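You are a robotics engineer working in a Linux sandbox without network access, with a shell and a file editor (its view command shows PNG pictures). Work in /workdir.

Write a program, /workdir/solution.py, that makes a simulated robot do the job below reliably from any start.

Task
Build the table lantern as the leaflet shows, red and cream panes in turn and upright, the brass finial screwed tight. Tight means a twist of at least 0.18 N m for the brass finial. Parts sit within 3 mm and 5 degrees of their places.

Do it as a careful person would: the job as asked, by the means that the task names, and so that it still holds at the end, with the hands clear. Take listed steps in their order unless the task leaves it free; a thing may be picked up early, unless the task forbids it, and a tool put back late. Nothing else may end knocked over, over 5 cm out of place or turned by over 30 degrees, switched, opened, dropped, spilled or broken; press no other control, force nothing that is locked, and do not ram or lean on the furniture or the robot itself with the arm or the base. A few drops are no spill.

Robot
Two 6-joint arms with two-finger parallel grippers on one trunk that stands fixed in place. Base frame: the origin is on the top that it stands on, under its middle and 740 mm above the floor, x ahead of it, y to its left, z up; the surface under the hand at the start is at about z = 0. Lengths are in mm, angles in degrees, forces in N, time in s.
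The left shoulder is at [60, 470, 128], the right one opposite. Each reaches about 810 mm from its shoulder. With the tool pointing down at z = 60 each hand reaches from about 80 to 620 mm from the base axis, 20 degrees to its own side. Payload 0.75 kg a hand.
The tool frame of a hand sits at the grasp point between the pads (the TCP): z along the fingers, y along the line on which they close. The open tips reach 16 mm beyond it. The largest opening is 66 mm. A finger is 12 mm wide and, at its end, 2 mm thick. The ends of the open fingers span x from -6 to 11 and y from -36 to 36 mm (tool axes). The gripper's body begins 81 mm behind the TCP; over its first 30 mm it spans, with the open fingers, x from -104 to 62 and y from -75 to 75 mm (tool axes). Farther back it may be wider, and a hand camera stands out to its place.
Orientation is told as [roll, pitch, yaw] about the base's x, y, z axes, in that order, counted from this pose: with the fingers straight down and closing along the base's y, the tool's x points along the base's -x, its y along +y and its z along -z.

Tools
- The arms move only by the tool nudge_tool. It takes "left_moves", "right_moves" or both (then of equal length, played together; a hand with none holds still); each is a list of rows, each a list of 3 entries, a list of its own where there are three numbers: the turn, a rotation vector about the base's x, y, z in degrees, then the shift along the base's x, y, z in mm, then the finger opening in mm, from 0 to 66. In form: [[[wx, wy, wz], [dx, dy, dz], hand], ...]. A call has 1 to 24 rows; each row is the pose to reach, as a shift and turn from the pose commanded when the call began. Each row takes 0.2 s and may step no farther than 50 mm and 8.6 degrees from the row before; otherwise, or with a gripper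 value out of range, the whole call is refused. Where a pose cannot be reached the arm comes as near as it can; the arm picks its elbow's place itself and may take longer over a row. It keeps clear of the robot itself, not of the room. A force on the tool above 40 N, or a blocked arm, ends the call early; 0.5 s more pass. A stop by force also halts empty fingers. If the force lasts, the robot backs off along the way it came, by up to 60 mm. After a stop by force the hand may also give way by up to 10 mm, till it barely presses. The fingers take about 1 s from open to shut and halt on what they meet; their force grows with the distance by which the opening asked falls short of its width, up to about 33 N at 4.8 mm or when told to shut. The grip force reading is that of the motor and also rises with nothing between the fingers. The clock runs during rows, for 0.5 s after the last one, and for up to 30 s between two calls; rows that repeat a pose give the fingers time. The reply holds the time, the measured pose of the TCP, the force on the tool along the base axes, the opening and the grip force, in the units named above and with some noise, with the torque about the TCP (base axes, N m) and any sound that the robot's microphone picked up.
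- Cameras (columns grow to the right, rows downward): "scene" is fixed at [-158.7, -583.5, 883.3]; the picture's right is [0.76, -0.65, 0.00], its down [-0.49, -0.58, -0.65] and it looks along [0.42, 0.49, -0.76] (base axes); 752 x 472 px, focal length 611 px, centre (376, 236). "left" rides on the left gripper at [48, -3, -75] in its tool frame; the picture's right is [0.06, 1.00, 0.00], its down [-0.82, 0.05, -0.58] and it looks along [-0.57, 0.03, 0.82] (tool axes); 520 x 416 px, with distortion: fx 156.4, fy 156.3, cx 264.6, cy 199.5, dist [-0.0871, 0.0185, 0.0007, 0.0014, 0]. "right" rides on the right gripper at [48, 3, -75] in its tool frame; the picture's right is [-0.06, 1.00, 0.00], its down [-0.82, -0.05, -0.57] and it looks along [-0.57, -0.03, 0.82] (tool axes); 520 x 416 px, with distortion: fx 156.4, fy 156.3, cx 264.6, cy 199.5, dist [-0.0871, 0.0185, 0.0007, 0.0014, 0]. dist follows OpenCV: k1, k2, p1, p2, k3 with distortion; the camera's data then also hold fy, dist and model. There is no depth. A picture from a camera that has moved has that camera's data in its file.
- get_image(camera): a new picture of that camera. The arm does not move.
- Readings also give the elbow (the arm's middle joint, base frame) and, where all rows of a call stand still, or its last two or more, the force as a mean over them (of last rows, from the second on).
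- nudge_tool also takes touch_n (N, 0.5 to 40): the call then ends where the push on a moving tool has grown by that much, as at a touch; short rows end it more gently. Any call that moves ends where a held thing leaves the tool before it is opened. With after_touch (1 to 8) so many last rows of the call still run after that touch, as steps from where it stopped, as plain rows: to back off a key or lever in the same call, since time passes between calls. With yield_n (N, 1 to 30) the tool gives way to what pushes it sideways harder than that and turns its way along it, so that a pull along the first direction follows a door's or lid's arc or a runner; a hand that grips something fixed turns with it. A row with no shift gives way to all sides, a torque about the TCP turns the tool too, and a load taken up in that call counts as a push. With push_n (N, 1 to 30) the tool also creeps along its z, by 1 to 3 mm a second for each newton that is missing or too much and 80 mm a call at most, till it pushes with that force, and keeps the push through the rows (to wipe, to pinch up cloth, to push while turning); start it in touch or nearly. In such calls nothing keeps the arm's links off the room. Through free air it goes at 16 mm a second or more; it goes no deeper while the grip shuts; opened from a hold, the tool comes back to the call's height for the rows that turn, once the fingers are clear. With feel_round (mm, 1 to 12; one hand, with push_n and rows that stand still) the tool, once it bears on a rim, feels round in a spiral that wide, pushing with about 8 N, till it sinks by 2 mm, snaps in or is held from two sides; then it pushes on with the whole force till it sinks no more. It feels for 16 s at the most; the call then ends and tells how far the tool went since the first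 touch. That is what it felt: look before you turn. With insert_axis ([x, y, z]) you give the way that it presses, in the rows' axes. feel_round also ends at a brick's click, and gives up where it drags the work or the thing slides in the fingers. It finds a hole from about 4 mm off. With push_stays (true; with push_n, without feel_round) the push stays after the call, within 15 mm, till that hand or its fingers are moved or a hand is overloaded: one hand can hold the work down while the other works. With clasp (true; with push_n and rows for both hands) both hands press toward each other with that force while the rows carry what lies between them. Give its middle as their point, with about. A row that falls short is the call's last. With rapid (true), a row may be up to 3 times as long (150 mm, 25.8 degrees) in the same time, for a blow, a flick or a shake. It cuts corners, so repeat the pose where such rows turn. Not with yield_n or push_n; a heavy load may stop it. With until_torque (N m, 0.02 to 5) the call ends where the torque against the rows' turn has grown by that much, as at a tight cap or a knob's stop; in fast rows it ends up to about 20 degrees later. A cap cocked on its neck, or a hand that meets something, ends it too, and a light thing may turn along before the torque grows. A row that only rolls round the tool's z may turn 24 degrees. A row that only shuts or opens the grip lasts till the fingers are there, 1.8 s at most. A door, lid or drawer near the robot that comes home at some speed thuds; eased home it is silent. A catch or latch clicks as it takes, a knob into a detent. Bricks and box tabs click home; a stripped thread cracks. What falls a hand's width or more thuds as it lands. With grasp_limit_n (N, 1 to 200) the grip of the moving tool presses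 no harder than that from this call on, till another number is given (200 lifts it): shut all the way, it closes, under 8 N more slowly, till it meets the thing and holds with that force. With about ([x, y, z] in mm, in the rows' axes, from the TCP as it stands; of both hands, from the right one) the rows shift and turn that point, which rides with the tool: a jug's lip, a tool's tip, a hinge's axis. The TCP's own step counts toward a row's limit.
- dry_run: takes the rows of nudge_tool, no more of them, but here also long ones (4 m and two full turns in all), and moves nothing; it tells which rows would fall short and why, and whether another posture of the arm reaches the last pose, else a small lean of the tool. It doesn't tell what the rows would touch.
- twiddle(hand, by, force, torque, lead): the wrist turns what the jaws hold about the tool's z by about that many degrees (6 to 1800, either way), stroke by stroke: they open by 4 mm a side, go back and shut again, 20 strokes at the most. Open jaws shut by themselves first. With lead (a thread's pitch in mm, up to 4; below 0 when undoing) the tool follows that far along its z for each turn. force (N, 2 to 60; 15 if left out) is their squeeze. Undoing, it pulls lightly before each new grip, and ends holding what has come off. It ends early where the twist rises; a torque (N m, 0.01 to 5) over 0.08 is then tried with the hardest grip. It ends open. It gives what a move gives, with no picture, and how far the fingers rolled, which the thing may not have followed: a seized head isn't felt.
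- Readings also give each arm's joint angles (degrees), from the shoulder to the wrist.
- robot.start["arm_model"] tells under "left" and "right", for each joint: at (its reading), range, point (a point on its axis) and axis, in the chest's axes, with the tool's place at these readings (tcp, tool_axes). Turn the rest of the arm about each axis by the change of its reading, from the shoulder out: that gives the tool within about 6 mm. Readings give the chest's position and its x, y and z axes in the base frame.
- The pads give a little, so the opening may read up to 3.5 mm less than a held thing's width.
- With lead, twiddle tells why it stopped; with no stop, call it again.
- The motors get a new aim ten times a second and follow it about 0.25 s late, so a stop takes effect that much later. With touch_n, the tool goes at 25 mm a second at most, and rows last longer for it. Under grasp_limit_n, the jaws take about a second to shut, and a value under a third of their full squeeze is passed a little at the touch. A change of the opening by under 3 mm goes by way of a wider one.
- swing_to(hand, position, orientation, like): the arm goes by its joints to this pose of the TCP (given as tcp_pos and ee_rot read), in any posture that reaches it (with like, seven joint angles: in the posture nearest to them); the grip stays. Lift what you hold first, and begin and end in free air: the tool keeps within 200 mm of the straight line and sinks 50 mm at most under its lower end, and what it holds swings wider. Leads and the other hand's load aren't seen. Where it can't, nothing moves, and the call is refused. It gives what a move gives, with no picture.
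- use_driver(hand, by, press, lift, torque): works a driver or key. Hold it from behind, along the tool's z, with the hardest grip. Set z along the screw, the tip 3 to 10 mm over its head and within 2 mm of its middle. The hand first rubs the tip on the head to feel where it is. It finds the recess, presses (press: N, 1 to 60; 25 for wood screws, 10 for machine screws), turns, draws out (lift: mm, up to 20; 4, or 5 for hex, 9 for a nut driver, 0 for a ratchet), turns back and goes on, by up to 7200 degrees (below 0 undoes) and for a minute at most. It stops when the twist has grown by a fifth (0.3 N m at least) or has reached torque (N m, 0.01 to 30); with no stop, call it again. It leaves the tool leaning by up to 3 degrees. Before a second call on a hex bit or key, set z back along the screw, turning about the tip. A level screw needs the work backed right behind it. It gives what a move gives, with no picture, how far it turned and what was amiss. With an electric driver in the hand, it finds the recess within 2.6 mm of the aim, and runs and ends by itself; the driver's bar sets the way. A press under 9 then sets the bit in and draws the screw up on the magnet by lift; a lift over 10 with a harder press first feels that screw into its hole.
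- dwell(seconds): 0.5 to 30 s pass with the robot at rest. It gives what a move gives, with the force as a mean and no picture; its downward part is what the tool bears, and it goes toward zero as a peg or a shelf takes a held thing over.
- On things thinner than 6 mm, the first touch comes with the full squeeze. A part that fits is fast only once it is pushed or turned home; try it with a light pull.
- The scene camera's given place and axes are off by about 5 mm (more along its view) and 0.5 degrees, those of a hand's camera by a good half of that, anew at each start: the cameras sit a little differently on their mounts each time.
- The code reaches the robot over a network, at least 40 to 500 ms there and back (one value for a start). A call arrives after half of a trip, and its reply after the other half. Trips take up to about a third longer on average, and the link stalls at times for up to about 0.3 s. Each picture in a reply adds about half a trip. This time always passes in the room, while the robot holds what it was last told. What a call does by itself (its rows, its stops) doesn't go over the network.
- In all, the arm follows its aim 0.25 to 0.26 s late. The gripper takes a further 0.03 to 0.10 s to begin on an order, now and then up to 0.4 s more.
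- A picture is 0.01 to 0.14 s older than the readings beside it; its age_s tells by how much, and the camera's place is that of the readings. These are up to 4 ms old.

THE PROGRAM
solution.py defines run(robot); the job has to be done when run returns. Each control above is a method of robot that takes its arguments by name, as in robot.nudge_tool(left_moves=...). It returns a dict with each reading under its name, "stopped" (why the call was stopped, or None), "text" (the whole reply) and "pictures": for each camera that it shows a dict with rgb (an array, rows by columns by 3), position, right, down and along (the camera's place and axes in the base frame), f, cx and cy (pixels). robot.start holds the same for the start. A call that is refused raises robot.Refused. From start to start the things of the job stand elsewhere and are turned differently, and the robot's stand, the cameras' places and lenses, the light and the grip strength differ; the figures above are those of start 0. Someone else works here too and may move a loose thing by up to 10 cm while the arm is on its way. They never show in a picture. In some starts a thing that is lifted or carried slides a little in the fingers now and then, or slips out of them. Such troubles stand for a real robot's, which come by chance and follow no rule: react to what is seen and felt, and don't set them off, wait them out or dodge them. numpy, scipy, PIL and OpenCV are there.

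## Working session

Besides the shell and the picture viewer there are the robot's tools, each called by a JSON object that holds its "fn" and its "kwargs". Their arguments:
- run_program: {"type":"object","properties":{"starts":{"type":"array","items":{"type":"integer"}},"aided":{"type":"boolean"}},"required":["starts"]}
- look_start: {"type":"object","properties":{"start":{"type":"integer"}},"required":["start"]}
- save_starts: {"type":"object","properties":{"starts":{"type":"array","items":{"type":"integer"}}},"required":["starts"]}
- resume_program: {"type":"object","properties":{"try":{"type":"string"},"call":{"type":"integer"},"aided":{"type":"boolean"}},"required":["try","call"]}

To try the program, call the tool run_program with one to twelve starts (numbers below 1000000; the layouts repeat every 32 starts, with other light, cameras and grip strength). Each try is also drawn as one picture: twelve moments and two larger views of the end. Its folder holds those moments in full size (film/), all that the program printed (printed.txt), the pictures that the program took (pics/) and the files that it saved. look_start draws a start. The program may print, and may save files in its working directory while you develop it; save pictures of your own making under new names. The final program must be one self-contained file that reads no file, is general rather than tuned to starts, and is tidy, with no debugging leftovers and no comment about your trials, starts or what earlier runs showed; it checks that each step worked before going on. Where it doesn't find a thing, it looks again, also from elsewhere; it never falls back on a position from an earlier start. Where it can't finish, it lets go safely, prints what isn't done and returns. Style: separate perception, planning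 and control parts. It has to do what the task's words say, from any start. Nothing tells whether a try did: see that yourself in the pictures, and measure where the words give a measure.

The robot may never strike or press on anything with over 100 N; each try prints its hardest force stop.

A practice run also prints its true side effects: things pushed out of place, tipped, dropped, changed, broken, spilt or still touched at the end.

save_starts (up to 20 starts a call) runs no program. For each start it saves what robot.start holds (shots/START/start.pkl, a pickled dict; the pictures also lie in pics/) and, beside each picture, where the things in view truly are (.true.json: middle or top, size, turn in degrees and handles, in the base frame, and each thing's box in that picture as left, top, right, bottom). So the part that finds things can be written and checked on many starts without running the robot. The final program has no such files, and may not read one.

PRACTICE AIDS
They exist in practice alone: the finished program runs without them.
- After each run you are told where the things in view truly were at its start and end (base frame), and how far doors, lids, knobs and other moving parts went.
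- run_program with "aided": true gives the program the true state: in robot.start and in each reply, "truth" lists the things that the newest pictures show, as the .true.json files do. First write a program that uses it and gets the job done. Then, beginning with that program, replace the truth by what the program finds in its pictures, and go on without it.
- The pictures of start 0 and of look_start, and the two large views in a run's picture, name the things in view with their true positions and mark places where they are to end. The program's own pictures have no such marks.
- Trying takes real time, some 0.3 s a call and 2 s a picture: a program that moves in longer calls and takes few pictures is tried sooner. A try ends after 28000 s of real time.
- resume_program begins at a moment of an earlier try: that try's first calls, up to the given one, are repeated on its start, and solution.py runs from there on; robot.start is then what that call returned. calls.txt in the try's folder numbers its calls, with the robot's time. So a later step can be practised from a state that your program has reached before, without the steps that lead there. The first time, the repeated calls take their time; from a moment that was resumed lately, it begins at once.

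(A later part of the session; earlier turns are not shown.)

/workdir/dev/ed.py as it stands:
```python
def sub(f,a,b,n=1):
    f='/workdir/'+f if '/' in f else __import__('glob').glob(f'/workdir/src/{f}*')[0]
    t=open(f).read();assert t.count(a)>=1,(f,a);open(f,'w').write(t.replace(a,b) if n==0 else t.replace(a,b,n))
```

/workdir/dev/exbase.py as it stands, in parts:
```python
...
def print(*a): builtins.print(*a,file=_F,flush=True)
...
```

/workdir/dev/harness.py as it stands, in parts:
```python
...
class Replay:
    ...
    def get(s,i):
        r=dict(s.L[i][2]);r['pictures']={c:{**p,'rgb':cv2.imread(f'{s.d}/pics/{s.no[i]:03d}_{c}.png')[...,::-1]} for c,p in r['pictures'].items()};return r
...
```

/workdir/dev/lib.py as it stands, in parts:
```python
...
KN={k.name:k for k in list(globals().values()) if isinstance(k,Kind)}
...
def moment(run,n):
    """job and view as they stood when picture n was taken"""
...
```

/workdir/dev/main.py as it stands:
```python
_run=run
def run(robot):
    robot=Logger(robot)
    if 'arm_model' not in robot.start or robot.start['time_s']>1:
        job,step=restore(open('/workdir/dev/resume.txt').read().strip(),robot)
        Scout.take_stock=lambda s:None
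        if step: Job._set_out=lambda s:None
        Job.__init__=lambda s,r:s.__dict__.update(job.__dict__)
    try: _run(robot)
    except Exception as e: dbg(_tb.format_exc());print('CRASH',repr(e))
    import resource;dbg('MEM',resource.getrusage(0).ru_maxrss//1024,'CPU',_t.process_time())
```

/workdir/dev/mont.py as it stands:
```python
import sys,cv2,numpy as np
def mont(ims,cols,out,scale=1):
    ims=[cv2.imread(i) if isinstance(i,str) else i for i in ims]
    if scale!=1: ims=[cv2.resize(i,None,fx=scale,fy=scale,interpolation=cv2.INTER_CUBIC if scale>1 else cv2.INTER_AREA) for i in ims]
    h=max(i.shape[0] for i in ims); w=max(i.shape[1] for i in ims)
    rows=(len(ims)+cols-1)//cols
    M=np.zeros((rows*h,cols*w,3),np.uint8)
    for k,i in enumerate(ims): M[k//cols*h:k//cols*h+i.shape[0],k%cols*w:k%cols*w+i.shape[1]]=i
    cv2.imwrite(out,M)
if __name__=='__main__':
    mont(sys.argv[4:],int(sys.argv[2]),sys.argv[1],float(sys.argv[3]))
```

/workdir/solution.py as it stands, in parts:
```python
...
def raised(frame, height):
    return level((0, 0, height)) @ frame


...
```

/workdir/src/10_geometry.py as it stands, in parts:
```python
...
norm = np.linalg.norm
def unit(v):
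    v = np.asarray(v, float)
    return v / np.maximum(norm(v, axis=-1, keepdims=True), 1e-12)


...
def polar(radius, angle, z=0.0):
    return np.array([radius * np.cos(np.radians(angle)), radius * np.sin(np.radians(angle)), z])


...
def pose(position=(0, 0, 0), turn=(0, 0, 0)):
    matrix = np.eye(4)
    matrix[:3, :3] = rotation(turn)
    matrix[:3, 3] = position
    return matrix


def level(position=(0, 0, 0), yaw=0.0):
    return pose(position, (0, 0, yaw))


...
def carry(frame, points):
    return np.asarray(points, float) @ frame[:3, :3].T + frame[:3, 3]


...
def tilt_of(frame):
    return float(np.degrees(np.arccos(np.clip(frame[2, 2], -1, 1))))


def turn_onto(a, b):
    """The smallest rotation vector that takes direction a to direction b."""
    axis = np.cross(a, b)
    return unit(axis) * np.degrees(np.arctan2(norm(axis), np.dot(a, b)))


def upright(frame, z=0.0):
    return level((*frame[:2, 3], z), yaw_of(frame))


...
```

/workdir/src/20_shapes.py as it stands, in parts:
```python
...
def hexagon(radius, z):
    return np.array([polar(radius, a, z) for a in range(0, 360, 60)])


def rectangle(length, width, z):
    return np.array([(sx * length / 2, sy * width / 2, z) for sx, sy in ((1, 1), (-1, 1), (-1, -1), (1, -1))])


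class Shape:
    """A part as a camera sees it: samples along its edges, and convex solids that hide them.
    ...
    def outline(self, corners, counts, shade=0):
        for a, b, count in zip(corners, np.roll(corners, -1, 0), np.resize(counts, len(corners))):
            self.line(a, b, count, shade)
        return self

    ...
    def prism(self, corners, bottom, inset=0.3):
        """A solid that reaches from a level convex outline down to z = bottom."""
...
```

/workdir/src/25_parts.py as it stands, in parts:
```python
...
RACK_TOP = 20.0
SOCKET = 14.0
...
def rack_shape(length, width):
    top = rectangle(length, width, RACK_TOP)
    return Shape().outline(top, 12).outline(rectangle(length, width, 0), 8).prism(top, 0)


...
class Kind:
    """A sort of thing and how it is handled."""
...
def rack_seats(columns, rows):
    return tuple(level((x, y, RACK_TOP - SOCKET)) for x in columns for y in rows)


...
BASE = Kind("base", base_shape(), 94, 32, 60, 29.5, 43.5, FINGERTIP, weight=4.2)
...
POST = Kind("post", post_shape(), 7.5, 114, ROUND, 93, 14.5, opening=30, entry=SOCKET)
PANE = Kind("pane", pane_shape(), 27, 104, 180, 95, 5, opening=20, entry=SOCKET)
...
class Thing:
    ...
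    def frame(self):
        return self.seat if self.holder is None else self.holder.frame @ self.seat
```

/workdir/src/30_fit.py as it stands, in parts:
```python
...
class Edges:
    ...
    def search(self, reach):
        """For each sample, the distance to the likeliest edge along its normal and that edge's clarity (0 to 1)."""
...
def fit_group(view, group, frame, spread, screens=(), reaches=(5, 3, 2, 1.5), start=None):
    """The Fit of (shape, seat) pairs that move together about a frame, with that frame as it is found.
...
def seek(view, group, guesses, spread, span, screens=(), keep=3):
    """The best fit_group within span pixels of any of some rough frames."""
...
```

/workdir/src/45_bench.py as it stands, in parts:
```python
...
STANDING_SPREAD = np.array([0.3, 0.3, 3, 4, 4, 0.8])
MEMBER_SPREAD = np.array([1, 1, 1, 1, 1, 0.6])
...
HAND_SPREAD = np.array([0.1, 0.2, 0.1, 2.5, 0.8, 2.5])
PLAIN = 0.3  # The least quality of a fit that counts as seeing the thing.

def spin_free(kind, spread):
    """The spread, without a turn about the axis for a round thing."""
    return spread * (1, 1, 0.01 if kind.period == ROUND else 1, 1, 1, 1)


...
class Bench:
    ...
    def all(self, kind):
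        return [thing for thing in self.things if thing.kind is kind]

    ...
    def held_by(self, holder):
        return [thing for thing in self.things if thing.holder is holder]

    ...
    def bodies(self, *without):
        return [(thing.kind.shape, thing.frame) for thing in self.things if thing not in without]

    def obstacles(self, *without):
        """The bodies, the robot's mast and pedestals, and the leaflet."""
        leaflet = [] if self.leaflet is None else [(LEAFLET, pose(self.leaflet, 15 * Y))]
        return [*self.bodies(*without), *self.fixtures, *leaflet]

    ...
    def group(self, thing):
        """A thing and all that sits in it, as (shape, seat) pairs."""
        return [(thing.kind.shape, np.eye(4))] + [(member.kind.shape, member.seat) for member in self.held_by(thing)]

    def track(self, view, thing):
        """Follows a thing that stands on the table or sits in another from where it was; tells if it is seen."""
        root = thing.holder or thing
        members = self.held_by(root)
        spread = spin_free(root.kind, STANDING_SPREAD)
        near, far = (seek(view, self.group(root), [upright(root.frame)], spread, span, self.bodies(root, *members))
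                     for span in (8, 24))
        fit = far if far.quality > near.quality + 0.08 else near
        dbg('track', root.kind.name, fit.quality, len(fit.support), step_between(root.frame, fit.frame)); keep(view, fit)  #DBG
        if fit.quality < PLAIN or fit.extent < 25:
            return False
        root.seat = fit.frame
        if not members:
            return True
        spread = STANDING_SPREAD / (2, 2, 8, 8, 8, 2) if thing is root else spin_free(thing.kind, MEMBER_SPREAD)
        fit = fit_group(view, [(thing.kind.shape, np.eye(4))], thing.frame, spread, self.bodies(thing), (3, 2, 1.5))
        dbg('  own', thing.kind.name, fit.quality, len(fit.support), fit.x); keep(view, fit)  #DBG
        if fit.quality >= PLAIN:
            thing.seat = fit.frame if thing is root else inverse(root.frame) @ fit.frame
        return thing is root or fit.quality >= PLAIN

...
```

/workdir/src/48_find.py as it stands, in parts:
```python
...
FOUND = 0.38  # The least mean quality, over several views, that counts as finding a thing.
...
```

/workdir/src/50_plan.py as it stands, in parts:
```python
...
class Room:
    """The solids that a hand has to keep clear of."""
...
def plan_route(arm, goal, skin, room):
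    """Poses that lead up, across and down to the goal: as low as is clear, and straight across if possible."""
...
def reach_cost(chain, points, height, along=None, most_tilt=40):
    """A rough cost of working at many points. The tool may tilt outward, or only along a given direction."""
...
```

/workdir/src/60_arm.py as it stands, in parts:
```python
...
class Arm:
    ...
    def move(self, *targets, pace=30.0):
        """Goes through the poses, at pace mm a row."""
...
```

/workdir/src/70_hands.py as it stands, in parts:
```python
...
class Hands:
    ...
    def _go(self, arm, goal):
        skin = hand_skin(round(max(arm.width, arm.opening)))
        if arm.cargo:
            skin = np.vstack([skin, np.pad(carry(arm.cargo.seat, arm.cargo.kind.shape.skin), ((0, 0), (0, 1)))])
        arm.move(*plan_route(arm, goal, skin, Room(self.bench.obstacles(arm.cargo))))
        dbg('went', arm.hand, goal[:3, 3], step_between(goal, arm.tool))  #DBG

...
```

```bash
cd /workdir; cat > dev/e.py <<'E'
from ed import sub
sub('25_','''def rack_shape(length, width):
    top = rectangle(length, width, RACK_TOP)
    return Shape().outline(top, 12).outline(rectangle(length, width, 0), 8).prism(top, 0)


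''','')
sub('25_','''def rack_seats(columns, rows):
    return tuple(level((x, y, RACK_TOP - SOCKET)) for x in columns for y in rows)
''','''def rack_kind(name, top, columns, rows, mouth, counts):
    """A rack with this top and a grid of sockets, whose mouths have this outline."""
    seats = tuple(level((x, y, RACK_TOP - SOCKET)) for x in columns for y in rows)
    shape = Shape().outline(top, 12).outline(top * (1, 1, 0), 8).prism(top, 0)
    for seat in seats:
        shape.outline(carry(seat, mouth), counts, 1)
    return Kind(name, shape, norm(top[0, :2]), RACK_TOP, 180, seats=seats)
''')
sub('25_','''POST_RACK = Kind("post rack", rack_shape(130, 90), 79, RACK_TOP, 180, seats=rack_seats((-45, 0, 45), (-25, 25)))
PANE_RACK = Kind("pane rack", rack_shape(145, 145), 103, RACK_TOP, 180, seats=rack_seats((-35, 35), (-52, 0, 52)))
''','''POST_RACK = rack_kind("post rack", rectangle(130, 90, RACK_TOP), (-45, 0, 45), (-25, 25), hexagon(6.1, SOCKET), 1)
PANE_RACK = rack_kind("pane rack", rectangle(144.5, 140, RACK_TOP), (-35, 35), (-52, 0, 52),
                      rectangle(55, 5.5, SOCKET), [5, 1])
''')
E
cd dev; python e.py; cat > lean2.py <<'E'
from lib import *
import re
LE={POST:[polar(3,a) for a in range(0,360,60)],PANE:[a*X for a in(2.5,-2.5,5,-5)]}
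for run in sys.argv[1:]:
    L=open(f'/workdir/runs/{run}/out.txt').read().split('\n');gain=[]
    for i,l in enumerate(L):
        m=re.match(r'#(\d+) t\d+   own (post|pane) (\d\S*)',l)
        if not m: continue
        n=int(m[1]);job,v,T=moment(run,n);B=job.bench;k=KN[m[2]]
        arm=min(job.arms,key=lambda a:norm((a.tool-v.pose)[:3,3]))
        t=min(B.all(k),key=lambda t:norm(carry(t.frame,100*Z)-carry(arm.tool,k.pad)))
        root=t.holder
        if not isinstance(root,Thing): continue
        f=seek(v,B.group(root),[upright(root.frame)],STANDING_SPREAD,8,B.bodies(root,*B.held_by(root)));root.seat=f.frame
        fits=[fit_group(v,[(k.shape,np.eye(4))],t.frame@pose(7*Z,le)@level(-7*Z),spin_free(k,MEMBER_SPREAD),B.bodies(t),(3,2,1.5)) for le in [0*X]+LE[k]]
        q=np.array([x.quality for x in fits]);b=q.argmax();d=norm(carry(fits[b].frame-fits[0].frame,100*Z))
        tr=min([x for x in T if k.name in x['name'] and 'rack' not in x['name']],key=lambda x:norm(x['centre']-carry(t.frame,55*Z)))
        gain.append(f.quality-float(re.search(r'track \D+ (\S+)',L[i-1])[1]))
        if d>1.5 or q[0]<.36: print(run[-3:],n,k.name,root.kind.name,q,round(d,1),'true tilt',tr['tilt'],'fit',round(tilt_of(fits[0].frame),1),round(tilt_of(fits[b].frame),1),np.array([x.total for x in fits]))
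    print(np.mean(gain))
E
time python lean2.py 021_start134 021_start133 021_start135 021_start123 021_start129 021_start130 021_start131 021_start132
```

```text
134 543 pane pane rack [0.45 0.42 0.54 0.63 0.3 ] 7.3 true tilt 5 fit 0.3 4.6 [30.95 27.76 34.79 39.81 20.11]
134 548 pane pane rack [0.39 0.31 0.46 0.08 0.59] 6.6 true tilt 5 fit 1.1 5.0 [27.24 21.27 31.78  4.84 40.79]
134 550 pane pane rack [0.46 0.3  0.51 0.28 0.54] 5.0 true tilt 5 fit 1.0 4.3 [31.68 18.98 35.44 15.46 37.23]
134 575 pane base [0.3  0.27 0.57 0.21 0.29] 5.3 true tilt 2 fit 0.8 2.2 [14.68 13.45 28.27  9.45 13.13]
134 577 pane base [0.41 0.39 0.76 0.35 0.42] 4.9 true tilt 2 fit 0.9 1.9 [23.5  22.54 40.27 21.88 20.36]
0.027096542293152077
133 406 pane base [0.44 0.63 0.41 0.34 0.35] 4.5 true tilt 2 fit 0.9 2.4 [22.29 33.48 22.23 16.57 17.74]
133 462 pane base [0.54 0.45 0.65 0.36 0.34] 4.8 true tilt 2 fit 0.8 2.6 [27.19 22.37 33.61 16.88 17.17]
0.030946655005705443
135 368 pane base [0.48 0.43 0.69 0.29 0.37] 5.1 true tilt 3 fit 0.5 3.1 [27.25 23.6  35.63 16.58 18.19]
0.0236329852641823
0.025466867198235946
0.023301822207721066
0.0256893148793399
131 355 pane base [0.39 0.39 0.61 0.29 0.25] 4.8 true tilt 2 fit 0.7 2.6 [20.1  19.73 31.92 14.13 12.43]
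131 377 pane base [0.31 0.19 0.16 0.22 0.38] 9.0 true tilt 0 fit 0.4 5.4 [16.38  9.72  8.72 10.56 19.25]
131 521 pane base [0.26 0.18 0.11 0.23 0.29] 8.1 true tilt 0 fit 0.4 4.6 [12.91  8.99  5.27 10.8  13.62]
0.02465404243437488
132 371 pane base [0.33 0.34 0.55 0.26 0.35] 4.9 true tilt 2 fit 0.4 2.2 [18.23 17.69 30.22 13.45 17.59]
0.02898377870220357
real	0m58.658s
user	0m57.992s
sys	0m0.334s
```

```bash
cd /workdir; cat > dev/e.py <<'E'
from ed import sub
sub('45_','''PLAIN = 0.3 ''','''LEANS = {POST: [polar(3, angle) for angle in range(0, 360, 60)], PANE: [angle * X for angle in (2.5, -2.5, 5, -5)]}
PLAIN = 0.3 ''')
sub('45_','''        fit = fit_group(view, [(thing.kind.shape, np.eye(4))], thing.frame, spread, self.bodies(thing), (3, 2, 1.5))
''','''        leaning = [upright(thing.frame @ level(SOCKET / 2 * Z), thing.frame[2, 3] + SOCKET / 2)
                   @ pose(turn=lean) @ level(-SOCKET / 2 * Z) for lean in LEANS.get(thing.kind, ())]
        fits = [fit_group(view, [(thing.kind.shape, np.eye(4))], frame, spread, self.bodies(thing), (3, 2, 1.5))
                for frame in (thing.frame, *leaning)]
        fit = max(fits, key=lambda fit: fit.quality + 0.08 * (fit is fits[0]))
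''')
sub('70_','''        arm.move(*plan_route(arm, goal, skin, Room(self.bench.obstacles(arm.cargo))))
''','''        heavy = arm.cargo and arm.cargo.kind is BASE
        arm.move(*plan_route(arm, goal, skin, Room(self.bench.obstacles(arm.cargo))), pace=10 if heavy else 30)
''')
E
cd dev; python e.py; cd ..; for f in runs/02[01]*/out.txt runs/019*/out.txt; do awk -v f=${f:5:12} '/GRASP base/{k=1} k&&/went/{print f,$0;k=0}' $f; done | cut -c1-130 | head -30
```

```text
020_start111 #70 t169 went left [204.93 -10.53  61.78] [-0.55  0.04 -0.03  0.4  -0.7   3.09]
020_start117 #70 t166 went left [203.82 -12.76  60.67] [-0.09 -0.08 -0.08 -0.53 -0.81  2.27]
020_start120 #101 t206 went left [215.02 -20.55  61.58] [-0.35 -0.13 -0.06 -0.31 -0.08  4.36]
020_start121 #60 t136 went right [211.74 -15.09  60.98] [ -2.1    0.69   0.21  -2.46  -1.83 -20.07]
020_start122 #70 t168 went left [244.17 -22.9   60.78] [-0.22  0.05 -0.15  0.13 -0.07  1.85]
020_start124 #74 t153 went left [205.46 -10.97  60.8 ] [-0.33 -0.09 -0.19 -0.06 -1.04  1.69]
020_start125 #71 t170 went left [213.9   27.21  63.48] [-0.25 -0.24  0.16  0.21 -0.6   2.97]
020_start126 #71 t165 went left [214.09  10.01  61.57] [-0.4  -0.14  0.1  -0.45 -0.66  2.67]
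020_start127 #58 t138 went left [214.24   8.45  60.75] [-0.31 -0.14 -0.05 -0.04 -1.42  2.24]
020_start128 #60 t148 went right [252.97 -26.32  59.83] [ -1.49   0.7    0.14  -1.43  -1.2  -14.81]
021_start129 #59 t154 went left [205.46  17.47  61.66] [-0.27 -0.06 -0.18 -1.07 -0.74  2.51]
021_start130 #74 t158 went left [196.41   6.5   62.28] [-0.37 -0.18  0.05  0.78 -0.73  2.59]
021_start131 #82 t213 went left [214.65 -10.82  59.8 ] [-0.19 -0.08 -0.06 -0.49 -1.94  1.05]
021_start132 #57 t130 went left [214.41 -10.5   60.85] [-0.13 -0.11 -0.01  0.25 -0.22  1.82]
021_start133 #63 t155 went right [ 299.9 -446.5  240. ] [ 0.12  0.16  0.2  -0.68 -1.42 -0.27]
021_start133 #87 t207 went right [301.68  19.9   59.9 ] [-0.59  0.27  0.05 -1.02 -0.25 -5.39]
021_start133 #102 t231 went right [221.31 -16.12  60.85] [ -1.62   0.5   -0.25   0.65  -1.78 -15.1 ]
021_start134 #71 t173 went left [214.64   8.7   62.93] [  1.72   0.54   0.21  -0.9    0.86 -18.83]
021_start135 #57 t126 went left [213.89   8.86  61.2 ] [-0.31 -0.14  0.21  0.36 -0.38  2.95]
021_start136 #73 t152 went left [204.25  77.54  60.49] [ 0.15  0.18 -0.21 -0.77  0.89  1.43]
021_start137 #58 t131 went left [213.86   9.93  60.14] [ 0.03  0.05  0.09 -0.87  0.38  1.55]
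019_start110 #58 t137 went left [275.18  59.07  59.85] [-0.26 -0.19  0.02  1.36 -1.06  2.45]
019_start111 #83 t184 went right [190.48   3.03  61.18] [-0.6   0.04 -0.1  -0.18  0.67 -7.11]
019_start112 #57 t139 went left [213.91 -20.68  59.84] [-0.48 -0.04 -0.13  0.24 -0.94  2.17]
019_start113 #60 t138 went right [211.76 -14.91  61.7 ] [ -1.89   0.71   0.1   -0.9   -1.33 -19.86]
019_start114 #56 t129 went left [184.65 120.79  60.54] [ 0.11  0.06  0.03 -1.12  0.38  0.92]
019_start115 #58 t130 went left [214.55 -10.81  61.02] [-0.15 -0.17 -0.14 -0.03 -0.09  2.67]
019_start116 #62 t139 went right [209.95  -5.34  60.07] [ -1.85   0.51  -0.47   2.09  -2.88 -18.77]
019_start118 #57 t130 went left [213.95 -22.35  59.9 ] [-0.29  0.01  0.05 -0.18 -0.93  2.18]
019_start119 #75 t188 went left [214.36  -9.27  61.55] [-0.42 -0.02 -0.05 -0.05 -0.57  2.4 ]
```

```bash
cd /workdir/dev; cat > t.py <<'E'
from lib import *
import re,collections
S=collections.defaultdict(list)
for d in sorted(glob.glob('/workdir/runs/02[01]*')):
    R=Replay(d.split('/')[-1])
    for l in open(d+'/out.txt'):
        m=re.match(r'#(\d+) t\d+ GRASP (\D+) \[',l)
        if m:
            n=int(m[1]);h='left' if 'left_moves' in R.L[n][1] else 'right';a,b=R.L[n][2],R.L[n+1][2]
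            S[m[2]].append(b[h+'_tcp_pos'][2]-a[h+'_tcp_pos'][2])
for k in S: print(k,np.percentile(S[k],[0,10,50,90,100]))
print(np.array(S['base']))
E
python t.py; cd ..; grep -h -A12 "GRASP base" runs/020_start12[01]/out.txt runs/021_start134/out.txt | grep -E "GRASP|went|stood|held" | cut -c1-140
```

```text
base [15.2 16.7 29.4 31.  50. ]
candle [26.7 28.9 30.1 30.8 34.7]
shade [18.4  29.22 30.3  31.78 33.8 ]
post [26.9  29.2  29.95 30.6  31.2 ]
pane [28.  29.2 30.  31.  33.1]
crown frame [28.4 29.3 30.5 32.3 32.4]
roof [28.9 30.3 31.6 32.9 36.8]
finial [27.9  28.28 29.9  31.9  32.8 ]
[29.  29.5 30.8 15.8 15.2 29.1 29.7 32.3 31.  17.2 29.4 30.4 16.7 30.2 50.  21.  18.5 17.5 30.6 30.  29.3]
#98 t200 GRASP base [ 0.13 -0.03 -0.19  0.49 -0.13 -0.09] width 43.0
#100 t202 held base [0.28 0.8  0.8  0.8  0.8 ] 227 [ 0.02 -0.72  4.28 -0.08  0.    1.23]
#101 t206 went left [215.02 -20.55  61.58] [-0.35 -0.13 -0.06 -0.31 -0.08  4.36]
#102 t206 held base [0.8 0.8 0.8 0.8 0.8] 227 [-0.01 -0.04  0.12 -0.05  0.02  0.  ]
#104 t211 stood [ 0.51  0.23  0.   -0.65  0.18  1.15]
#110 t223 went left [299.9 446.5 240. ] [ 0.15 -0.19 -0.05 -1.11  0.53  0.8 ]
#112 t229 went right [  39.09 -196.72   86.78] [ 0.18  0.12 -0.19 -0.66  0.55  0.81]
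#57 t130 GRASP base [-0.14 -0.05  0.16  0.72 -0.4   0.35] width 43.9
#59 t133 held base [0.78 0.78 0.78 0.78 0.78] 225 [-0.01 -0.08  0.14 -0.03 -0.04  0.13]
#60 t136 went right [211.74 -15.09  60.98] [ -2.1    0.69   0.21  -2.46  -1.83 -20.07]
#61 t136 held base [0.19 0.76 0.79 0.79 0.36] 225 [ 0.14 -2.27 -4.31 -1.4  -0.03 -0.29]
#63 t140 stood [-0.32  0.14 -0.18 -0.55 -0.27  0.09]
#69 t152 went right [ 299.8 -446.5  240. ] [-0.24 -0.33  0.27 -1.12  0.93  0.02]
#71 t158 went left [340.49 143.28  87.  ] [-0.01 -0.15  0.1   1.03  0.23  1.67]
#68 t166 GRASP base [ 0.03 -0.04 -0.12  0.31  0.73  0.26] width 43.1
#70 t169 held base [0.21 0.77 0.77 0.77 0.77] 230 [ 0.1  -0.08  5.07 -0.01  0.01  2.17]
#71 t173 went left [214.64   8.7   62.93] [  1.72   0.54   0.21  -0.9    0.86 -18.83]
#72 t173 held base [0.53 0.77 0.77 0.77 0.77] 231 [ 1.4  -1.04  0.04 -0.36 -0.09  0.87]
#74 t177 stood [ 0.27 -0.23 -0.23  0.4  -0.15  0.39]
#80 t189 went left [300.1 446.5 240. ] [ 0.07  0.35 -0.28 -1.35  0.86 -1.45]
#83 t202 went right [ 317.32 -151.79   87.6 ] [ 0.2   0.09 -0.03  0.33  0.53 -0.18]
```

```bash
cd /workdir; cat > dev/e.py <<'E'
from ed import sub
sub('70_','''class Missing(Trouble):''','''LOAD_LAG = 4.0  # How far a rising hand may trail, in mm for each N that it carries.


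class Missing(Trouble):''')
sub('70_','raised(arm.tool, 30), pace=6','raised(arm.tool, 30 + LOAD_LAG * kind.weight), pace=6')
sub('70_','raised(spot, 20) @','raised(spot, 20 + LOAD_LAG * thing.kind.weight) @')
E
cd dev; python e.py; cd ..; cat > dev/build.py <<'E'
"""build.py [extra files]: solution.py = src + extras; without extras, the #DBG lines are stripped"""
import sys,glob
t='\n\n\n'.join(open(f).read().strip('\n') for f in sorted(glob.glob('/workdir/src/*.py'))+sys.argv[1:])+'\n'
if len(sys.argv)==1:
    t=''.join(l for l in t.splitlines(True) if '#DBG' not in l)
    for i,l in enumerate(t.splitlines()):
        if len(l)>120: print('long',i+1,l)
compile(t,'solution.py','exec');open('/workdir/solution.py','w').write(t);print(len(t.splitlines()),'lines')
E
python dev/build.py; cat > dev/unused.py <<'E'
import ast,re,collections,builtins
t=open('/workdir/solution.py').read();T=ast.parse(t);c=collections.Counter(re.findall(r'\w+',t))
names={n.name for n in ast.walk(T) if isinstance(n,(ast.FunctionDef,ast.ClassDef))}|{n.id for n in ast.walk(T) if isinstance(n,ast.Name) and isinstance(n.ctx,ast.Store)}
print('once',[n for n in names if c[n]==1])
st={n.attr for n in ast.walk(T) if isinstance(n,ast.Attribute) and isinstance(n.ctx,ast.Store)};ld={n.attr for n in ast.walk(T) if isinstance(n,ast.Attribute) and isinstance(n.ctx,ast.Load)};print('attrs',st-ld)
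args={a.arg for a in ast.walk(T) if isinstance(a,ast.arg)}|{h.name for h in ast.walk(T) if isinstance(h,ast.ExceptHandler)}
print('undefined',{n.id for n in ast.walk(T) if isinstance(n,ast.Name)}-names-args-set(dir(builtins)))
for f in ast.walk(T):
    if isinstance(f,ast.FunctionDef):
        s={n.id for n in ast.walk(f) if isinstance(n,ast.Name) and isinstance(n.ctx,ast.Store)}|{a.arg for a in f.args.args};l={n.id for n in ast.walk(f) if isinstance(n,ast.Name) and isinstance(n.ctx,ast.Load)}
        if s-l-{'_'}: print(f.name,s-l-{'_'})
E
python dev/unused.py
```

```text
long 1195                                     for place, height in ((points, 0), (frame[:3, 3], frame[2, 3])))) for arm in arms], 0)
1973 lines
once ['turn_onto', '__len__']
attrs {'kept'}
undefined {'cv2', 'itertools', 'dataclass', 'functools', 'np', 'contextlib'}
_refit_held {'self'}
rise {'self'}
```

```bash
cd /workdir; cat > dev/e.py <<'E'
from ed import sub
sub('10_','''def turn_onto(a, b):
    """The smallest rotation vector that takes direction a to direction b."""
    axis = np.cross(a, b)
    return unit(axis) * np.degrees(np.arctan2(norm(axis), np.dot(a, b)))


''','')
sub('30_','''        self.kept, self.owners, self.pixels = keep, owners[keep], pixels[keep]
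''','''        self.kept = keep  #DBG
        self.owners, self.pixels = owners[keep], pixels[keep]
''')
sub('50_','''        return np.min([np.maximum(*(reach_cost(arm.chain, place, height + 40, most_tilt=most_tilt)
                                    for place, height in ((points, 0), (frame[:3, 3], frame[2, 3])))) for arm in arms], 0)
''','''        return np.min([np.maximum(reach_cost(arm.chain, points, 40, most_tilt=most_tilt),
                                  reach_cost(arm.chain, frame[:3, 3], frame[2, 3] + 40, most_tilt=most_tilt))
                       for arm in arms], 0)
''')
E
cd dev; python e.py; cd ..; python dev/build.py; python dev/build.py dev/harness.py dev/main.py; cat > dev/tri.sh <<'E'
cd /workdir; grep -E "TROUBLE|STOPPED|TEXT|FOUND AGAIN|TIGHTEN|SOUND|Traceback" runs/$1*/out.txt | grep -v "torque grew\|stopped short" | sed 's/runs...._start//; s/.out.txt//; s/; the commanded.*//' | cut -c1-170
E
```

```text
1968 lines
2095 lines
```

{"fn": "run_program", "kwargs": {"starts": [138,139,140,141,142,143,144,145,146,147], "aided": true}}

```text
start 138: the program ran to its end; ended at 1341 s after 634 calls; force stops 0; side effects: none; picture: runs/022_start138/film.png
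truly, at the start (base frame, mm): battery candle middle [421.0, 121.0, 28.0], turned 174.0 degrees; amber shade middle [-8.0, -118.0, 33.0], turned -65.0 degrees; lantern post middle [231.0, 336.0, 63.0], turned 74.0 degrees; red pane middle [190.0, -132.0, 58.0], turned -84.0 degrees; lantern post middle [219.0, 292.0, 63.0], turned 74.0 degrees; cream pane middle [197.0, -202.0, 58.0], turned -84.0 degrees; lantern post middle [207.0, 249.0, 63.0], turned 74.0 degrees; red pane middle [242.0, -127.0, 58.0], turned -84.0 degrees; lantern post middle [279.0, 322.0, 63.0], turned 74.0 degrees; cream pane middle [249.0, -197.0, 58.0], turned -84.0 degrees; lantern post middle [267.0, 279.0, 63.0], turned 74.0 degrees; red pane middle [294.0, -122.0, 58.0], turned -84.0 degrees; lantern post middle [255.0, 236.0, 63.0], turned 74.0 degrees; cream pane middle [301.0, -191.0, 58.0], turned -84.0 degrees; crown frame middle [497.0, 368.0, 29.0], turned 71.0 degrees; green roof middle [439.0, -151.0, 21.0], turned -83.0 degrees
truly, at the end (base frame, mm): lantern post middle [239.0, -50.0, 67.0], turned 37.0 degrees; lantern post middle [168.0, -51.0, 67.0], turned 86.0 degrees; lantern post middle [132.0, 9.0, 67.0], turned 87.0 degrees; red pane middle [255.0, -19.0, 62.0], turned -119.0 degrees; cream pane middle [204.0, -50.0, 62.0], turned -179.0 degrees; lantern post middle [272.0, 12.0, 67.0], turned 102.0 degrees; red pane middle [150.0, -21.0, 62.0], turned -59.0 degrees; green roof middle [203.0, 11.0, 141.0], turned -59.0 degrees; brass finial middle [203.0, 11.0, 181.0], turned -50.0 degrees; post rack middle [243.0, 286.0, 10.0], turned -106.0 degrees; pane rack middle [246.0, -162.0, 10.0], turned -84.0 degrees
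The lantern is built.

start 139: the program ran to its end; ended at 1254 s after 672 calls; force stops 0; side effects: none; picture: runs/022_start139/film.png
truly, at the start (base frame, mm): battery candle middle [274.0, 208.0, 28.0], turned -154.0 degrees; amber shade middle [404.0, 93.0, 33.0], turned 52.0 degrees; lantern post middle [102.0, 331.0, 63.0], turned 112.0 degrees; red pane middle [79.0, -195.0, 58.0], turned -51.0 degrees; lantern post middle [118.0, 289.0, 63.0], turned 112.0 degrees; cream pane middle [123.0, -250.0, 58.0], turned -51.0 degrees; lantern post middle [135.0, 247.0, 63.0], turned 112.0 degrees; red pane middle [120.0, -163.0, 58.0], turned -51.0 degrees; lantern post middle [148.0, 349.0, 63.0], turned 112.0 degrees; cream pane middle [163.0, -217.0, 58.0], turned -51.0 degrees; lantern post middle [165.0, 307.0, 63.0], turned 112.0 degrees; red pane middle [160.0, -130.0, 58.0], turned -51.0 degrees; lantern post middle [182.0, 266.0, 63.0], turned 112.0 degrees; cream pane middle [204.0, -185.0, 58.0], turned -51.0 degrees; crown frame middle [394.0, 328.0, 29.0], turned -87.0 degrees; green roof middle [408.0, -188.0, 21.0], turned -82.0 degrees
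truly, at the end (base frame, mm): lantern post middle [284.0, -74.0, 67.0], turned 100.0 degrees; red pane middle [228.0, 41.0, 62.0], turned -170.0 degrees; lantern post middle [308.0, -8.0, 67.0], turned 166.0 degrees; cream pane middle [284.0, 17.0, 62.0], turned -50.0 degrees; lantern post middle [215.0, -87.0, 67.0], turned 94.0 degrees; red pane middle [193.0, -60.0, 62.0], turned -50.0 degrees; lantern post middle [170.0, -33.0, 67.0], turned 30.0 degrees; cream pane middle [249.0, -78.0, 62.0], turned -170.0 degrees; lantern post middle [194.0, 33.0, 67.0], turned 120.0 degrees; red pane middle [294.0, -41.0, 62.0], turned -110.0 degrees; lantern post middle [263.0, 45.0, 67.0], turned 35.0 degrees; cream pane middle [182.0, 0.0, 62.0], turned -110.0 degrees; green roof middle [239.0, -21.0, 141.0], turned -50.0 degrees; brass finial middle [239.0, -21.0, 181.0], turned 7.0 degrees; post rack middle [140.0, 301.0, 10.0], turned -68.0 degrees; pane rack middle [144.0, -188.0, 10.0], turned -51.0 degrees
The lantern is built.

start 140: the program ran to its end; ended at 1301 s after 713 calls; force stops 0; side effects: none; picture: runs/022_start140/film.png
truly, at the start (base frame, mm): battery candle middle [285.0, -16.0, 28.0], turned -66.0 degrees; amber shade middle [221.0, 290.0, 33.0], turned 11.0 degrees; lantern post middle [198.0, 476.0, 63.0], turned 73.0 degrees; red pane middle [183.0, -112.0, 58.0], turned -93.0 degrees; lantern post middle [185.0, 433.0, 63.0], turned 73.0 degrees; cream pane middle [180.0, -182.0, 58.0], turned -93.0 degrees; lantern post middle [172.0, 390.0, 63.0], turned 73.0 degrees; red pane middle [235.0, -115.0, 58.0], turned -93.0 degrees; lantern post middle [246.0, 461.0, 63.0], turned 73.0 degrees; cream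 pane middle [232.0, -185.0, 58.0], turned -93.0 degrees; lantern post middle [233.0, 418.0, 63.0], turned 73.0 degrees; red pane middle [287.0, -117.0, 58.0], turned -93.0 degrees; lantern post middle [220.0, 375.0, 63.0], turned 73.0 degrees; cream pane middle [284.0, -187.0, 58.0], turned -93.0 degrees; crown frame middle [457.0, 380.0, 29.0], turned -138.0 degrees; green roof middle [471.0, -108.0, 21.0], turned -89.0 degrees
truly, at the end (base frame, mm): lantern post middle [227.0, -35.0, 67.0], turned 22.0 degrees; lantern post middle [148.0, 57.0, 67.0], turned 58.0 degrees; red pane middle [155.0, 22.0, 62.0], turned -80.0 degrees; lantern post middle [280.0, 11.0, 67.0], turned 15.0 degrees; lantern post middle [161.0, -12.0, 67.0], turned -31.0 degrees; red pane middle [252.0, -11.0, 62.0], turned -139.0 degrees; cream pane middle [194.0, -24.0, 62.0], turned -19.0 degrees; green roof middle [213.0, 34.0, 141.0], turned -80.0 degrees; brass finial middle [214.0, 34.0, 181.0], turned 75.0 degrees; post rack middle [207.0, 426.0, 10.0], turned -107.0 degrees; pane rack middle [233.0, -150.0, 10.0], turned -93.0 degrees
The lantern is built.

start 141: the program ran to its end; ended at 1166 s after 646 calls; force stops 0; side effects: none; picture: runs/022_start141/film.png
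truly, at the start (base frame, mm): battery candle middle [374.0, 88.0, 28.0], turned 93.0 degrees; amber shade middle [108.0, -305.0, 33.0], turned -40.0 degrees; lantern post middle [189.0, 371.0, 63.0], turned 87.0 degrees; red pane middle [113.0, -100.0, 58.0], turned -94.0 degrees; lantern post middle [187.0, 326.0, 63.0], turned 87.0 degrees; cream pane middle [108.0, -170.0, 58.0], turned -94.0 degrees; lantern post middle [184.0, 281.0, 63.0], turned 87.0 degrees; red pane middle [165.0, -104.0, 58.0], turned -94.0 degrees; lantern post middle [239.0, 369.0, 63.0], turned 87.0 degrees; cream pane middle [160.0, -174.0, 58.0], turned -94.0 degrees; lantern post middle [236.0, 324.0, 63.0], turned 87.0 degrees; red pane middle [217.0, -108.0, 58.0], turned -94.0 degrees; lantern post middle [234.0, 279.0, 63.0], turned 87.0 degrees; cream pane middle [211.0, -178.0, 58.0], turned -94.0 degrees; crown frame middle [435.0, 358.0, 29.0], turned -106.0 degrees; green roof middle [424.0, -179.0, 21.0], turned -91.0 degrees
truly, at the end (base frame, mm): lantern post middle [238.0, -26.0, 67.0], turned 54.0 degrees; lantern post middle [173.0, -2.0, 67.0], turned 69.0 degrees; red pane middle [265.0, -4.0, 62.0], turned -140.0 degrees; lantern post middle [292.0, 18.0, 67.0], turned 33.0 degrees; lantern post middle [161.0, 67.0, 67.0], turned 85.0 degrees; red pane middle [167.0, 33.0, 62.0], turned -81.0 degrees; cream pane middle [205.0, -14.0, 62.0], turned -21.0 degrees; green roof middle [226.0, 43.0, 141.0], turned -80.0 degrees; brass finial middle [227.0, 43.0, 181.0], turned 154.0 degrees; post rack middle [211.0, 325.0, 10.0], turned -93.0 degrees; pane rack middle [162.0, -141.0, 10.0], turned -94.0 degrees
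The lantern is built.

start 142: the program ran to its end; ended at 1284 s after 649 calls; force stops 0; side effects: none; picture: runs/022_start142/film.png
truly, at the start (base frame, mm): battery candle middle [143.0, 126.0, 28.0], turned -19.0 degrees; amber shade middle [516.0, 113.0, 33.0], turned -157.0 degrees; lantern post middle [210.0, 489.0, 63.0], turned 67.0 degrees; red pane middle [204.0, -72.0, 58.0], turned -112.0 degrees; lantern post middle [192.0, 448.0, 63.0], turned 67.0 degrees; cream pane middle [177.0, -137.0, 58.0], turned -112.0 degrees; lantern post middle [174.0, 406.0, 63.0], turned 67.0 degrees; red pane middle [252.0, -92.0, 58.0], turned -112.0 degrees; lantern post middle [256.0, 469.0, 63.0], turned 67.0 degrees; cream pane middle [225.0, -157.0, 58.0], turned -112.0 degrees; lantern post middle [238.0, 428.0, 63.0], turned 67.0 degrees; red pane middle [300.0, -112.0, 58.0], turned -112.0 degrees; lantern post middle [220.0, 386.0, 63.0], turned 67.0 degrees; cream pane middle [273.0, -177.0, 58.0], turned -112.0 degrees; crown frame middle [482.0, 415.0, 29.0], turned 81.0 degrees; green roof middle [453.0, -218.0, 21.0], turned -104.0 degrees
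truly, at the end (base frame, mm): lantern post middle [334.0, 68.0, 67.0], turned 50.0 degrees; lantern post middle [310.0, 3.0, 67.0], turned -17.0 degrees; red pane middle [322.0, 35.0, 62.0], turned -110.0 degrees; lantern post middle [196.0, 46.0, 67.0], turned -38.0 degrees; lantern post middle [240.0, -9.0, 67.0], turned -17.0 degrees; red pane middle [219.0, 18.0, 62.0], turned -51.0 degrees; cream pane middle [275.0, -3.0, 62.0], turned -171.0 degrees; green roof middle [266.0, 57.0, 141.0], turned -50.0 degrees; brass finial middle [265.0, 57.0, 181.0], turned 84.0 degrees; post rack middle [213.0, 438.0, 10.0], turned -113.0 degrees; pane rack middle [237.0, -125.0, 10.0], turned -113.0 degrees
The lantern is built.

start 143: the program ran to its end; ended at 1123 s after 649 calls; force stops 0; side effects: none; picture: runs/022_start143/film.png
truly, at the start (base frame, mm): battery candle middle [337.0, 218.0, 28.0], turned 153.0 degrees; amber shade middle [42.0, -223.0, 33.0], turned -41.0 degrees; lantern post middle [77.0, 292.0, 63.0], turned 122.0 degrees; red pane middle [151.0, -176.0, 58.0], turned -91.0 degrees; lantern post middle [101.0, 253.0, 63.0], turned 122.0 degrees; cream pane middle [150.0, -246.0, 58.0], turned -91.0 degrees; lantern post middle [125.0, 215.0, 63.0], turned 122.0 degrees; red pane middle [203.0, -178.0, 58.0], turned -91.0 degrees; lantern post middle [119.0, 318.0, 63.0], turned 122.0 degrees; cream pane middle [202.0, -248.0, 58.0], turned -91.0 degrees; lantern post middle [143.0, 280.0, 63.0], turned 122.0 degrees; red pane middle [255.0, -179.0, 58.0], turned -91.0 degrees; lantern post middle [167.0, 242.0, 63.0], turned 122.0 degrees; cream pane middle [254.0, -249.0, 58.0], turned -91.0 degrees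; crown frame middle [297.0, 341.0, 29.0], turned -179.0 degrees; green roof middle [375.0, -140.0, 21.0], turned -90.0 degrees
truly, at the end (base frame, mm): lantern post middle [259.0, -3.0, 67.0], turned 163.0 degrees; red pane middle [181.0, 47.0, 62.0], turned -172.0 degrees; lantern post middle [120.0, -23.0, 67.0], turned 140.0 degrees; lantern post middle [147.0, 42.0, 67.0], turned 168.0 degrees; red pane middle [246.0, -36.0, 62.0], turned -112.0 degrees; lantern post middle [233.0, -68.0, 67.0], turned 112.0 degrees; cream pane middle [198.0, -73.0, 62.0], turned -172.0 degrees; lantern post middle [216.0, 52.0, 67.0], turned 93.0 degrees; cream pane middle [134.0, 10.0, 62.0], turned -112.0 degrees; green roof middle [189.0, -13.0, 141.0], turned -112.0 degrees; brass finial middle [190.0, -13.0, 181.0], turned 144.0 degrees; post rack middle [120.0, 271.0, 10.0], turned -58.0 degrees; pane rack middle [202.0, -213.0, 10.0], turned -91.0 degrees
The lantern is built.

start 144: the program ran to its end; ended at 1127 s after 652 calls; force stops 0; side effects: none; picture: runs/022_start144/film.png
truly, at the start (base frame, mm): battery candle middle [108.0, 142.0, 28.0], turned -16.0 degrees; amber shade middle [396.0, 109.0, 33.0], turned -98.0 degrees; lantern post middle [233.0, 371.0, 63.0], turned 88.0 degrees; red pane middle [112.0, -183.0, 58.0], turned -91.0 degrees; lantern post middle [231.0, 326.0, 63.0], turned 88.0 degrees; cream pane middle [111.0, -253.0, 58.0], turned -91.0 degrees; lantern post middle [229.0, 281.0, 63.0], turned 88.0 degrees; red pane middle [164.0, -184.0, 58.0], turned -91.0 degrees; lantern post middle [283.0, 368.0, 63.0], turned 88.0 degrees; cream pane middle [163.0, -254.0, 58.0], turned -91.0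 degrees; lantern post middle [281.0, 323.0, 63.0], turned 88.0 degrees; red pane middle [216.0, -185.0, 58.0], turned -91.0 degrees; lantern post middle [279.0, 278.0, 63.0], turned 88.0 degrees; cream pane middle [215.0, -255.0, 58.0], turned -91.0 degrees; crown frame middle [421.0, 336.0, 29.0], turned 75.0 degrees; green roof middle [389.0, -176.0, 21.0], turned -125.0 degrees
truly, at the end (base frame, mm): lantern post middle [251.0, -77.0, 67.0], turned 19.0 degrees; lantern post middle [274.0, -11.0, 67.0], turned 124.0 degrees; cream pane middle [263.0, -44.0, 62.0], turned -110.0 degrees; lantern post middle [182.0, -89.0, 67.0], turned 3.0 degrees; cream pane middle [158.0, -63.0, 62.0], turned -50.0 degrees; lantern post middle [137.0, -35.0, 67.0], turned 52.0 degrees; red pane middle [216.0, -83.0, 62.0], turned -170.0 degrees; green roof middle [206.0, -24.0, 141.0], turned -110.0 degrees; brass finial middle [206.0, -23.0, 181.0], turned -18.0 degrees; post rack middle [254.0, 325.0, 10.0], turned -93.0 degrees; pane rack middle [164.0, -219.0, 10.0], turned -91.0 degrees
The lantern is built.

start 145: the program ran to its end; ended at 384 s after 175 calls; force stops 0; side effects: none; picture: runs/022_start145/film.png
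truly, at the start (base frame, mm): battery candle middle [3.0, 288.0, 28.0], turned 94.0 degrees; amber shade middle [-66.0, -135.0, 33.0], turned 91.0 degrees; lantern post middle [117.0, 325.0, 63.0], turned 84.0 degrees; red pane middle [139.0, -192.0, 58.0], turned -86.0 degrees; lantern post middle [112.0, 280.0, 63.0], turned 84.0 degrees; cream pane middle [143.0, -262.0, 58.0], turned -86.0 degrees; lantern post middle [107.0, 235.0, 63.0], turned 84.0 degrees; red pane middle [191.0, -189.0, 58.0], turned -86.0 degrees; lantern post middle [167.0, 319.0, 63.0], turned 84.0 degrees; cream pane middle [195.0, -259.0, 58.0], turned -86.0 degrees; lantern post middle [162.0, 274.0, 63.0], turned 84.0 degrees; red pane middle [243.0, -186.0, 58.0], turned -86.0 degrees; lantern post middle [157.0, 230.0, 63.0], turned 84.0 degrees; cream pane middle [247.0, -255.0, 58.0], turned -86.0 degrees; crown frame middle [362.0, 227.0, 29.0], turned 15.0 degrees; green roof middle [380.0, -203.0, 21.0], turned -88.0 degrees
truly, at the end (base frame, mm): battery candle middle [3.0, 288.0, 28.0], turned 94.0 degrees; amber shade middle [-66.0, -135.0, 33.0], turned 91.0 degrees; lantern post middle [117.0, 325.0, 63.0], turned 84.0 degrees; red pane middle [139.0, -192.0, 58.0], turned -86.0 degrees; lantern post middle [112.0, 280.0, 63.0], turned 84.0 degrees; cream pane middle [143.0, -262.0, 58.0], turned -86.0 degrees; lantern post middle [107.0, 235.0, 63.0], turned 84.0 degrees; red pane middle [191.0, -189.0, 58.0], turned -86.0 degrees; lantern post middle [167.0, 319.0, 63.0], turned 84.0 degrees; cream pane middle [195.0, -259.0, 58.0], turned -86.0 degrees; lantern post middle [162.0, 274.0, 63.0], turned 84.0 degrees; red pane middle [243.0, -186.0, 58.0],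 turned -86.0 degrees; lantern post middle [157.0, 230.0, 63.0], turned 84.0 degrees; cream pane middle [247.0, -255.0, 58.0], turned -86.0 degrees; crown frame middle [362.0, 227.0, 29.0], turned 15.0 degrees; green roof middle [380.0, -203.0, 21.0], turned -88.0 degrees
Stopped, because the right arm stopped short: stopped in row 10 (right hand): the arm was blocked; the commanded pose is now the measured one.
Not done. candle: 0 of 1 in place; shade: 0 of 1 in place; post: 0 of 6 in place; pane: 0 of 6 in place; crown frame: 0 of 1 in place; roof: 0 of 1 in place; finial: 0 of 1 in place; finial: not felt to be tight.

start 146: the program ran to its end; ended at 1080 s after 619 calls; force stops 0; side effects: none; picture: runs/022_start146/film.png
truly, at the start (base frame, mm): battery candle middle [82.0, 217.0, 28.0], turned 155.0 degrees; amber shade middle [389.0, 44.0, 33.0], turned 67.0 degrees; lantern post middle [179.0, 425.0, 63.0], turned 98.0 degrees; red pane middle [112.0, -29.0, 58.0], turned -86.0 degrees; lantern post middle [185.0, 380.0, 63.0], turned 98.0 degrees; cream pane middle [118.0, -99.0, 58.0], turned -86.0 degrees; lantern post middle [192.0, 336.0, 63.0], turned 98.0 degrees; red pane middle [164.0, -25.0, 58.0], turned -86.0 degrees; lantern post middle [228.0, 432.0, 63.0], turned 98.0 degrees; cream pane middle [169.0, -95.0, 58.0], turned -86.0 degrees; lantern post middle [235.0, 388.0, 63.0], turned 98.0 degrees; red pane middle [216.0, -21.0, 58.0], turned -86.0 degrees; lantern post middle [241.0, 343.0, 63.0], turned 98.0 degrees; cream pane middle [221.0, -91.0, 58.0], turned -86.0 degrees; crown frame middle [436.0, 508.0, 29.0], turned -100.0 degrees; green roof middle [391.0, -172.0, 21.0], turned 77.0 degrees
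truly, at the end (base frame, mm): lantern post middle [222.0, 65.0, 67.0], turned 37.0 degrees; lantern post middle [109.0, 108.0, 67.0], turned 95.0 degrees; lantern post middle [153.0, 53.0, 67.0], turned -4.0 degrees; cream pane middle [121.0, 141.0, 62.0], turned -111.0 degrees; red pane middle [131.0, 80.0, 62.0], turned -50.0 degrees; cream pane middle [187.0, 61.0, 62.0], turned -170.0 degrees; green roof middle [179.0, 119.0, 141.0], turned 130.0 degrees; brass finial middle [178.0, 119.0, 181.0], turned 149.0 degrees; post rack middle [209.0, 385.0, 10.0], turned -82.0 degrees; lantern base middle [178.0, 119.0, 16.0], turned -50.0 degrees
The lantern is built.

start 147: the program ran to its end; ended at 1249 s after 644 calls; force stops 0; side effects: none; picture: runs/022_start147/film.png
truly, at the start (base frame, mm): battery candle middle [29.0, 182.0, 28.0], turned -167.0 degrees; amber shade middle [71.0, -175.0, 33.0], turned -51.0 degrees; lantern post middle [170.0, 407.0, 63.0], turned 83.0 degrees; red pane middle [192.0, -155.0, 58.0], turned -91.0 degrees; lantern post middle [165.0, 363.0, 63.0], turned 83.0 degrees; cream pane middle [191.0, -225.0, 58.0], turned -91.0 degrees; lantern post middle [159.0, 318.0, 63.0], turned 83.0 degrees; red pane middle [244.0, -156.0, 58.0], turned -91.0 degrees; lantern post middle [220.0, 402.0, 63.0], turned 83.0 degrees; cream pane middle [243.0, -226.0, 58.0], turned -91.0 degrees; lantern post middle [214.0, 357.0, 63.0], turned 83.0 degrees; red pane middle [296.0, -157.0, 58.0], turned -91.0 degrees; lantern post middle [209.0, 312.0, 63.0], turned 83.0 degrees; cream pane middle [295.0, -227.0, 58.0], turned -91.0 degrees; crown frame middle [410.0, 423.0, 29.0], turned 104.0 degrees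; green roof middle [439.0, -205.0, 21.0], turned -95.0 degrees
truly, at the end (base frame, mm): lantern post middle [250.0, -63.0, 67.0], turned 40.0 degrees; lantern post middle [275.0, 2.0, 67.0], turned 116.0 degrees; lantern post middle [162.0, 46.0, 67.0], turned 99.0 degrees; red pane middle [262.0, -31.0, 62.0], turned -111.0 degrees; lantern post middle [180.0, -74.0, 67.0], turned 6.0 degrees; cream pane middle [215.0, -69.0, 62.0], turned -171.0 degrees; lantern post middle [137.0, -19.0, 67.0], turned 55.0 degrees; red pane middle [159.0, -47.0, 62.0], turned -51.0 degrees; cream pane middle [149.0, 13.0, 62.0], turned -111.0 degrees; green roof middle [206.0, -9.0, 141.0], turned -112.0 degrees; brass finial middle [206.0, -9.0, 181.0], turned 166.0 degrees; post rack middle [189.0, 360.0, 10.0], turned -97.0 degrees; pane rack middle [244.0, -191.0, 10.0], turned -91.0 degrees
The lantern is built.
```

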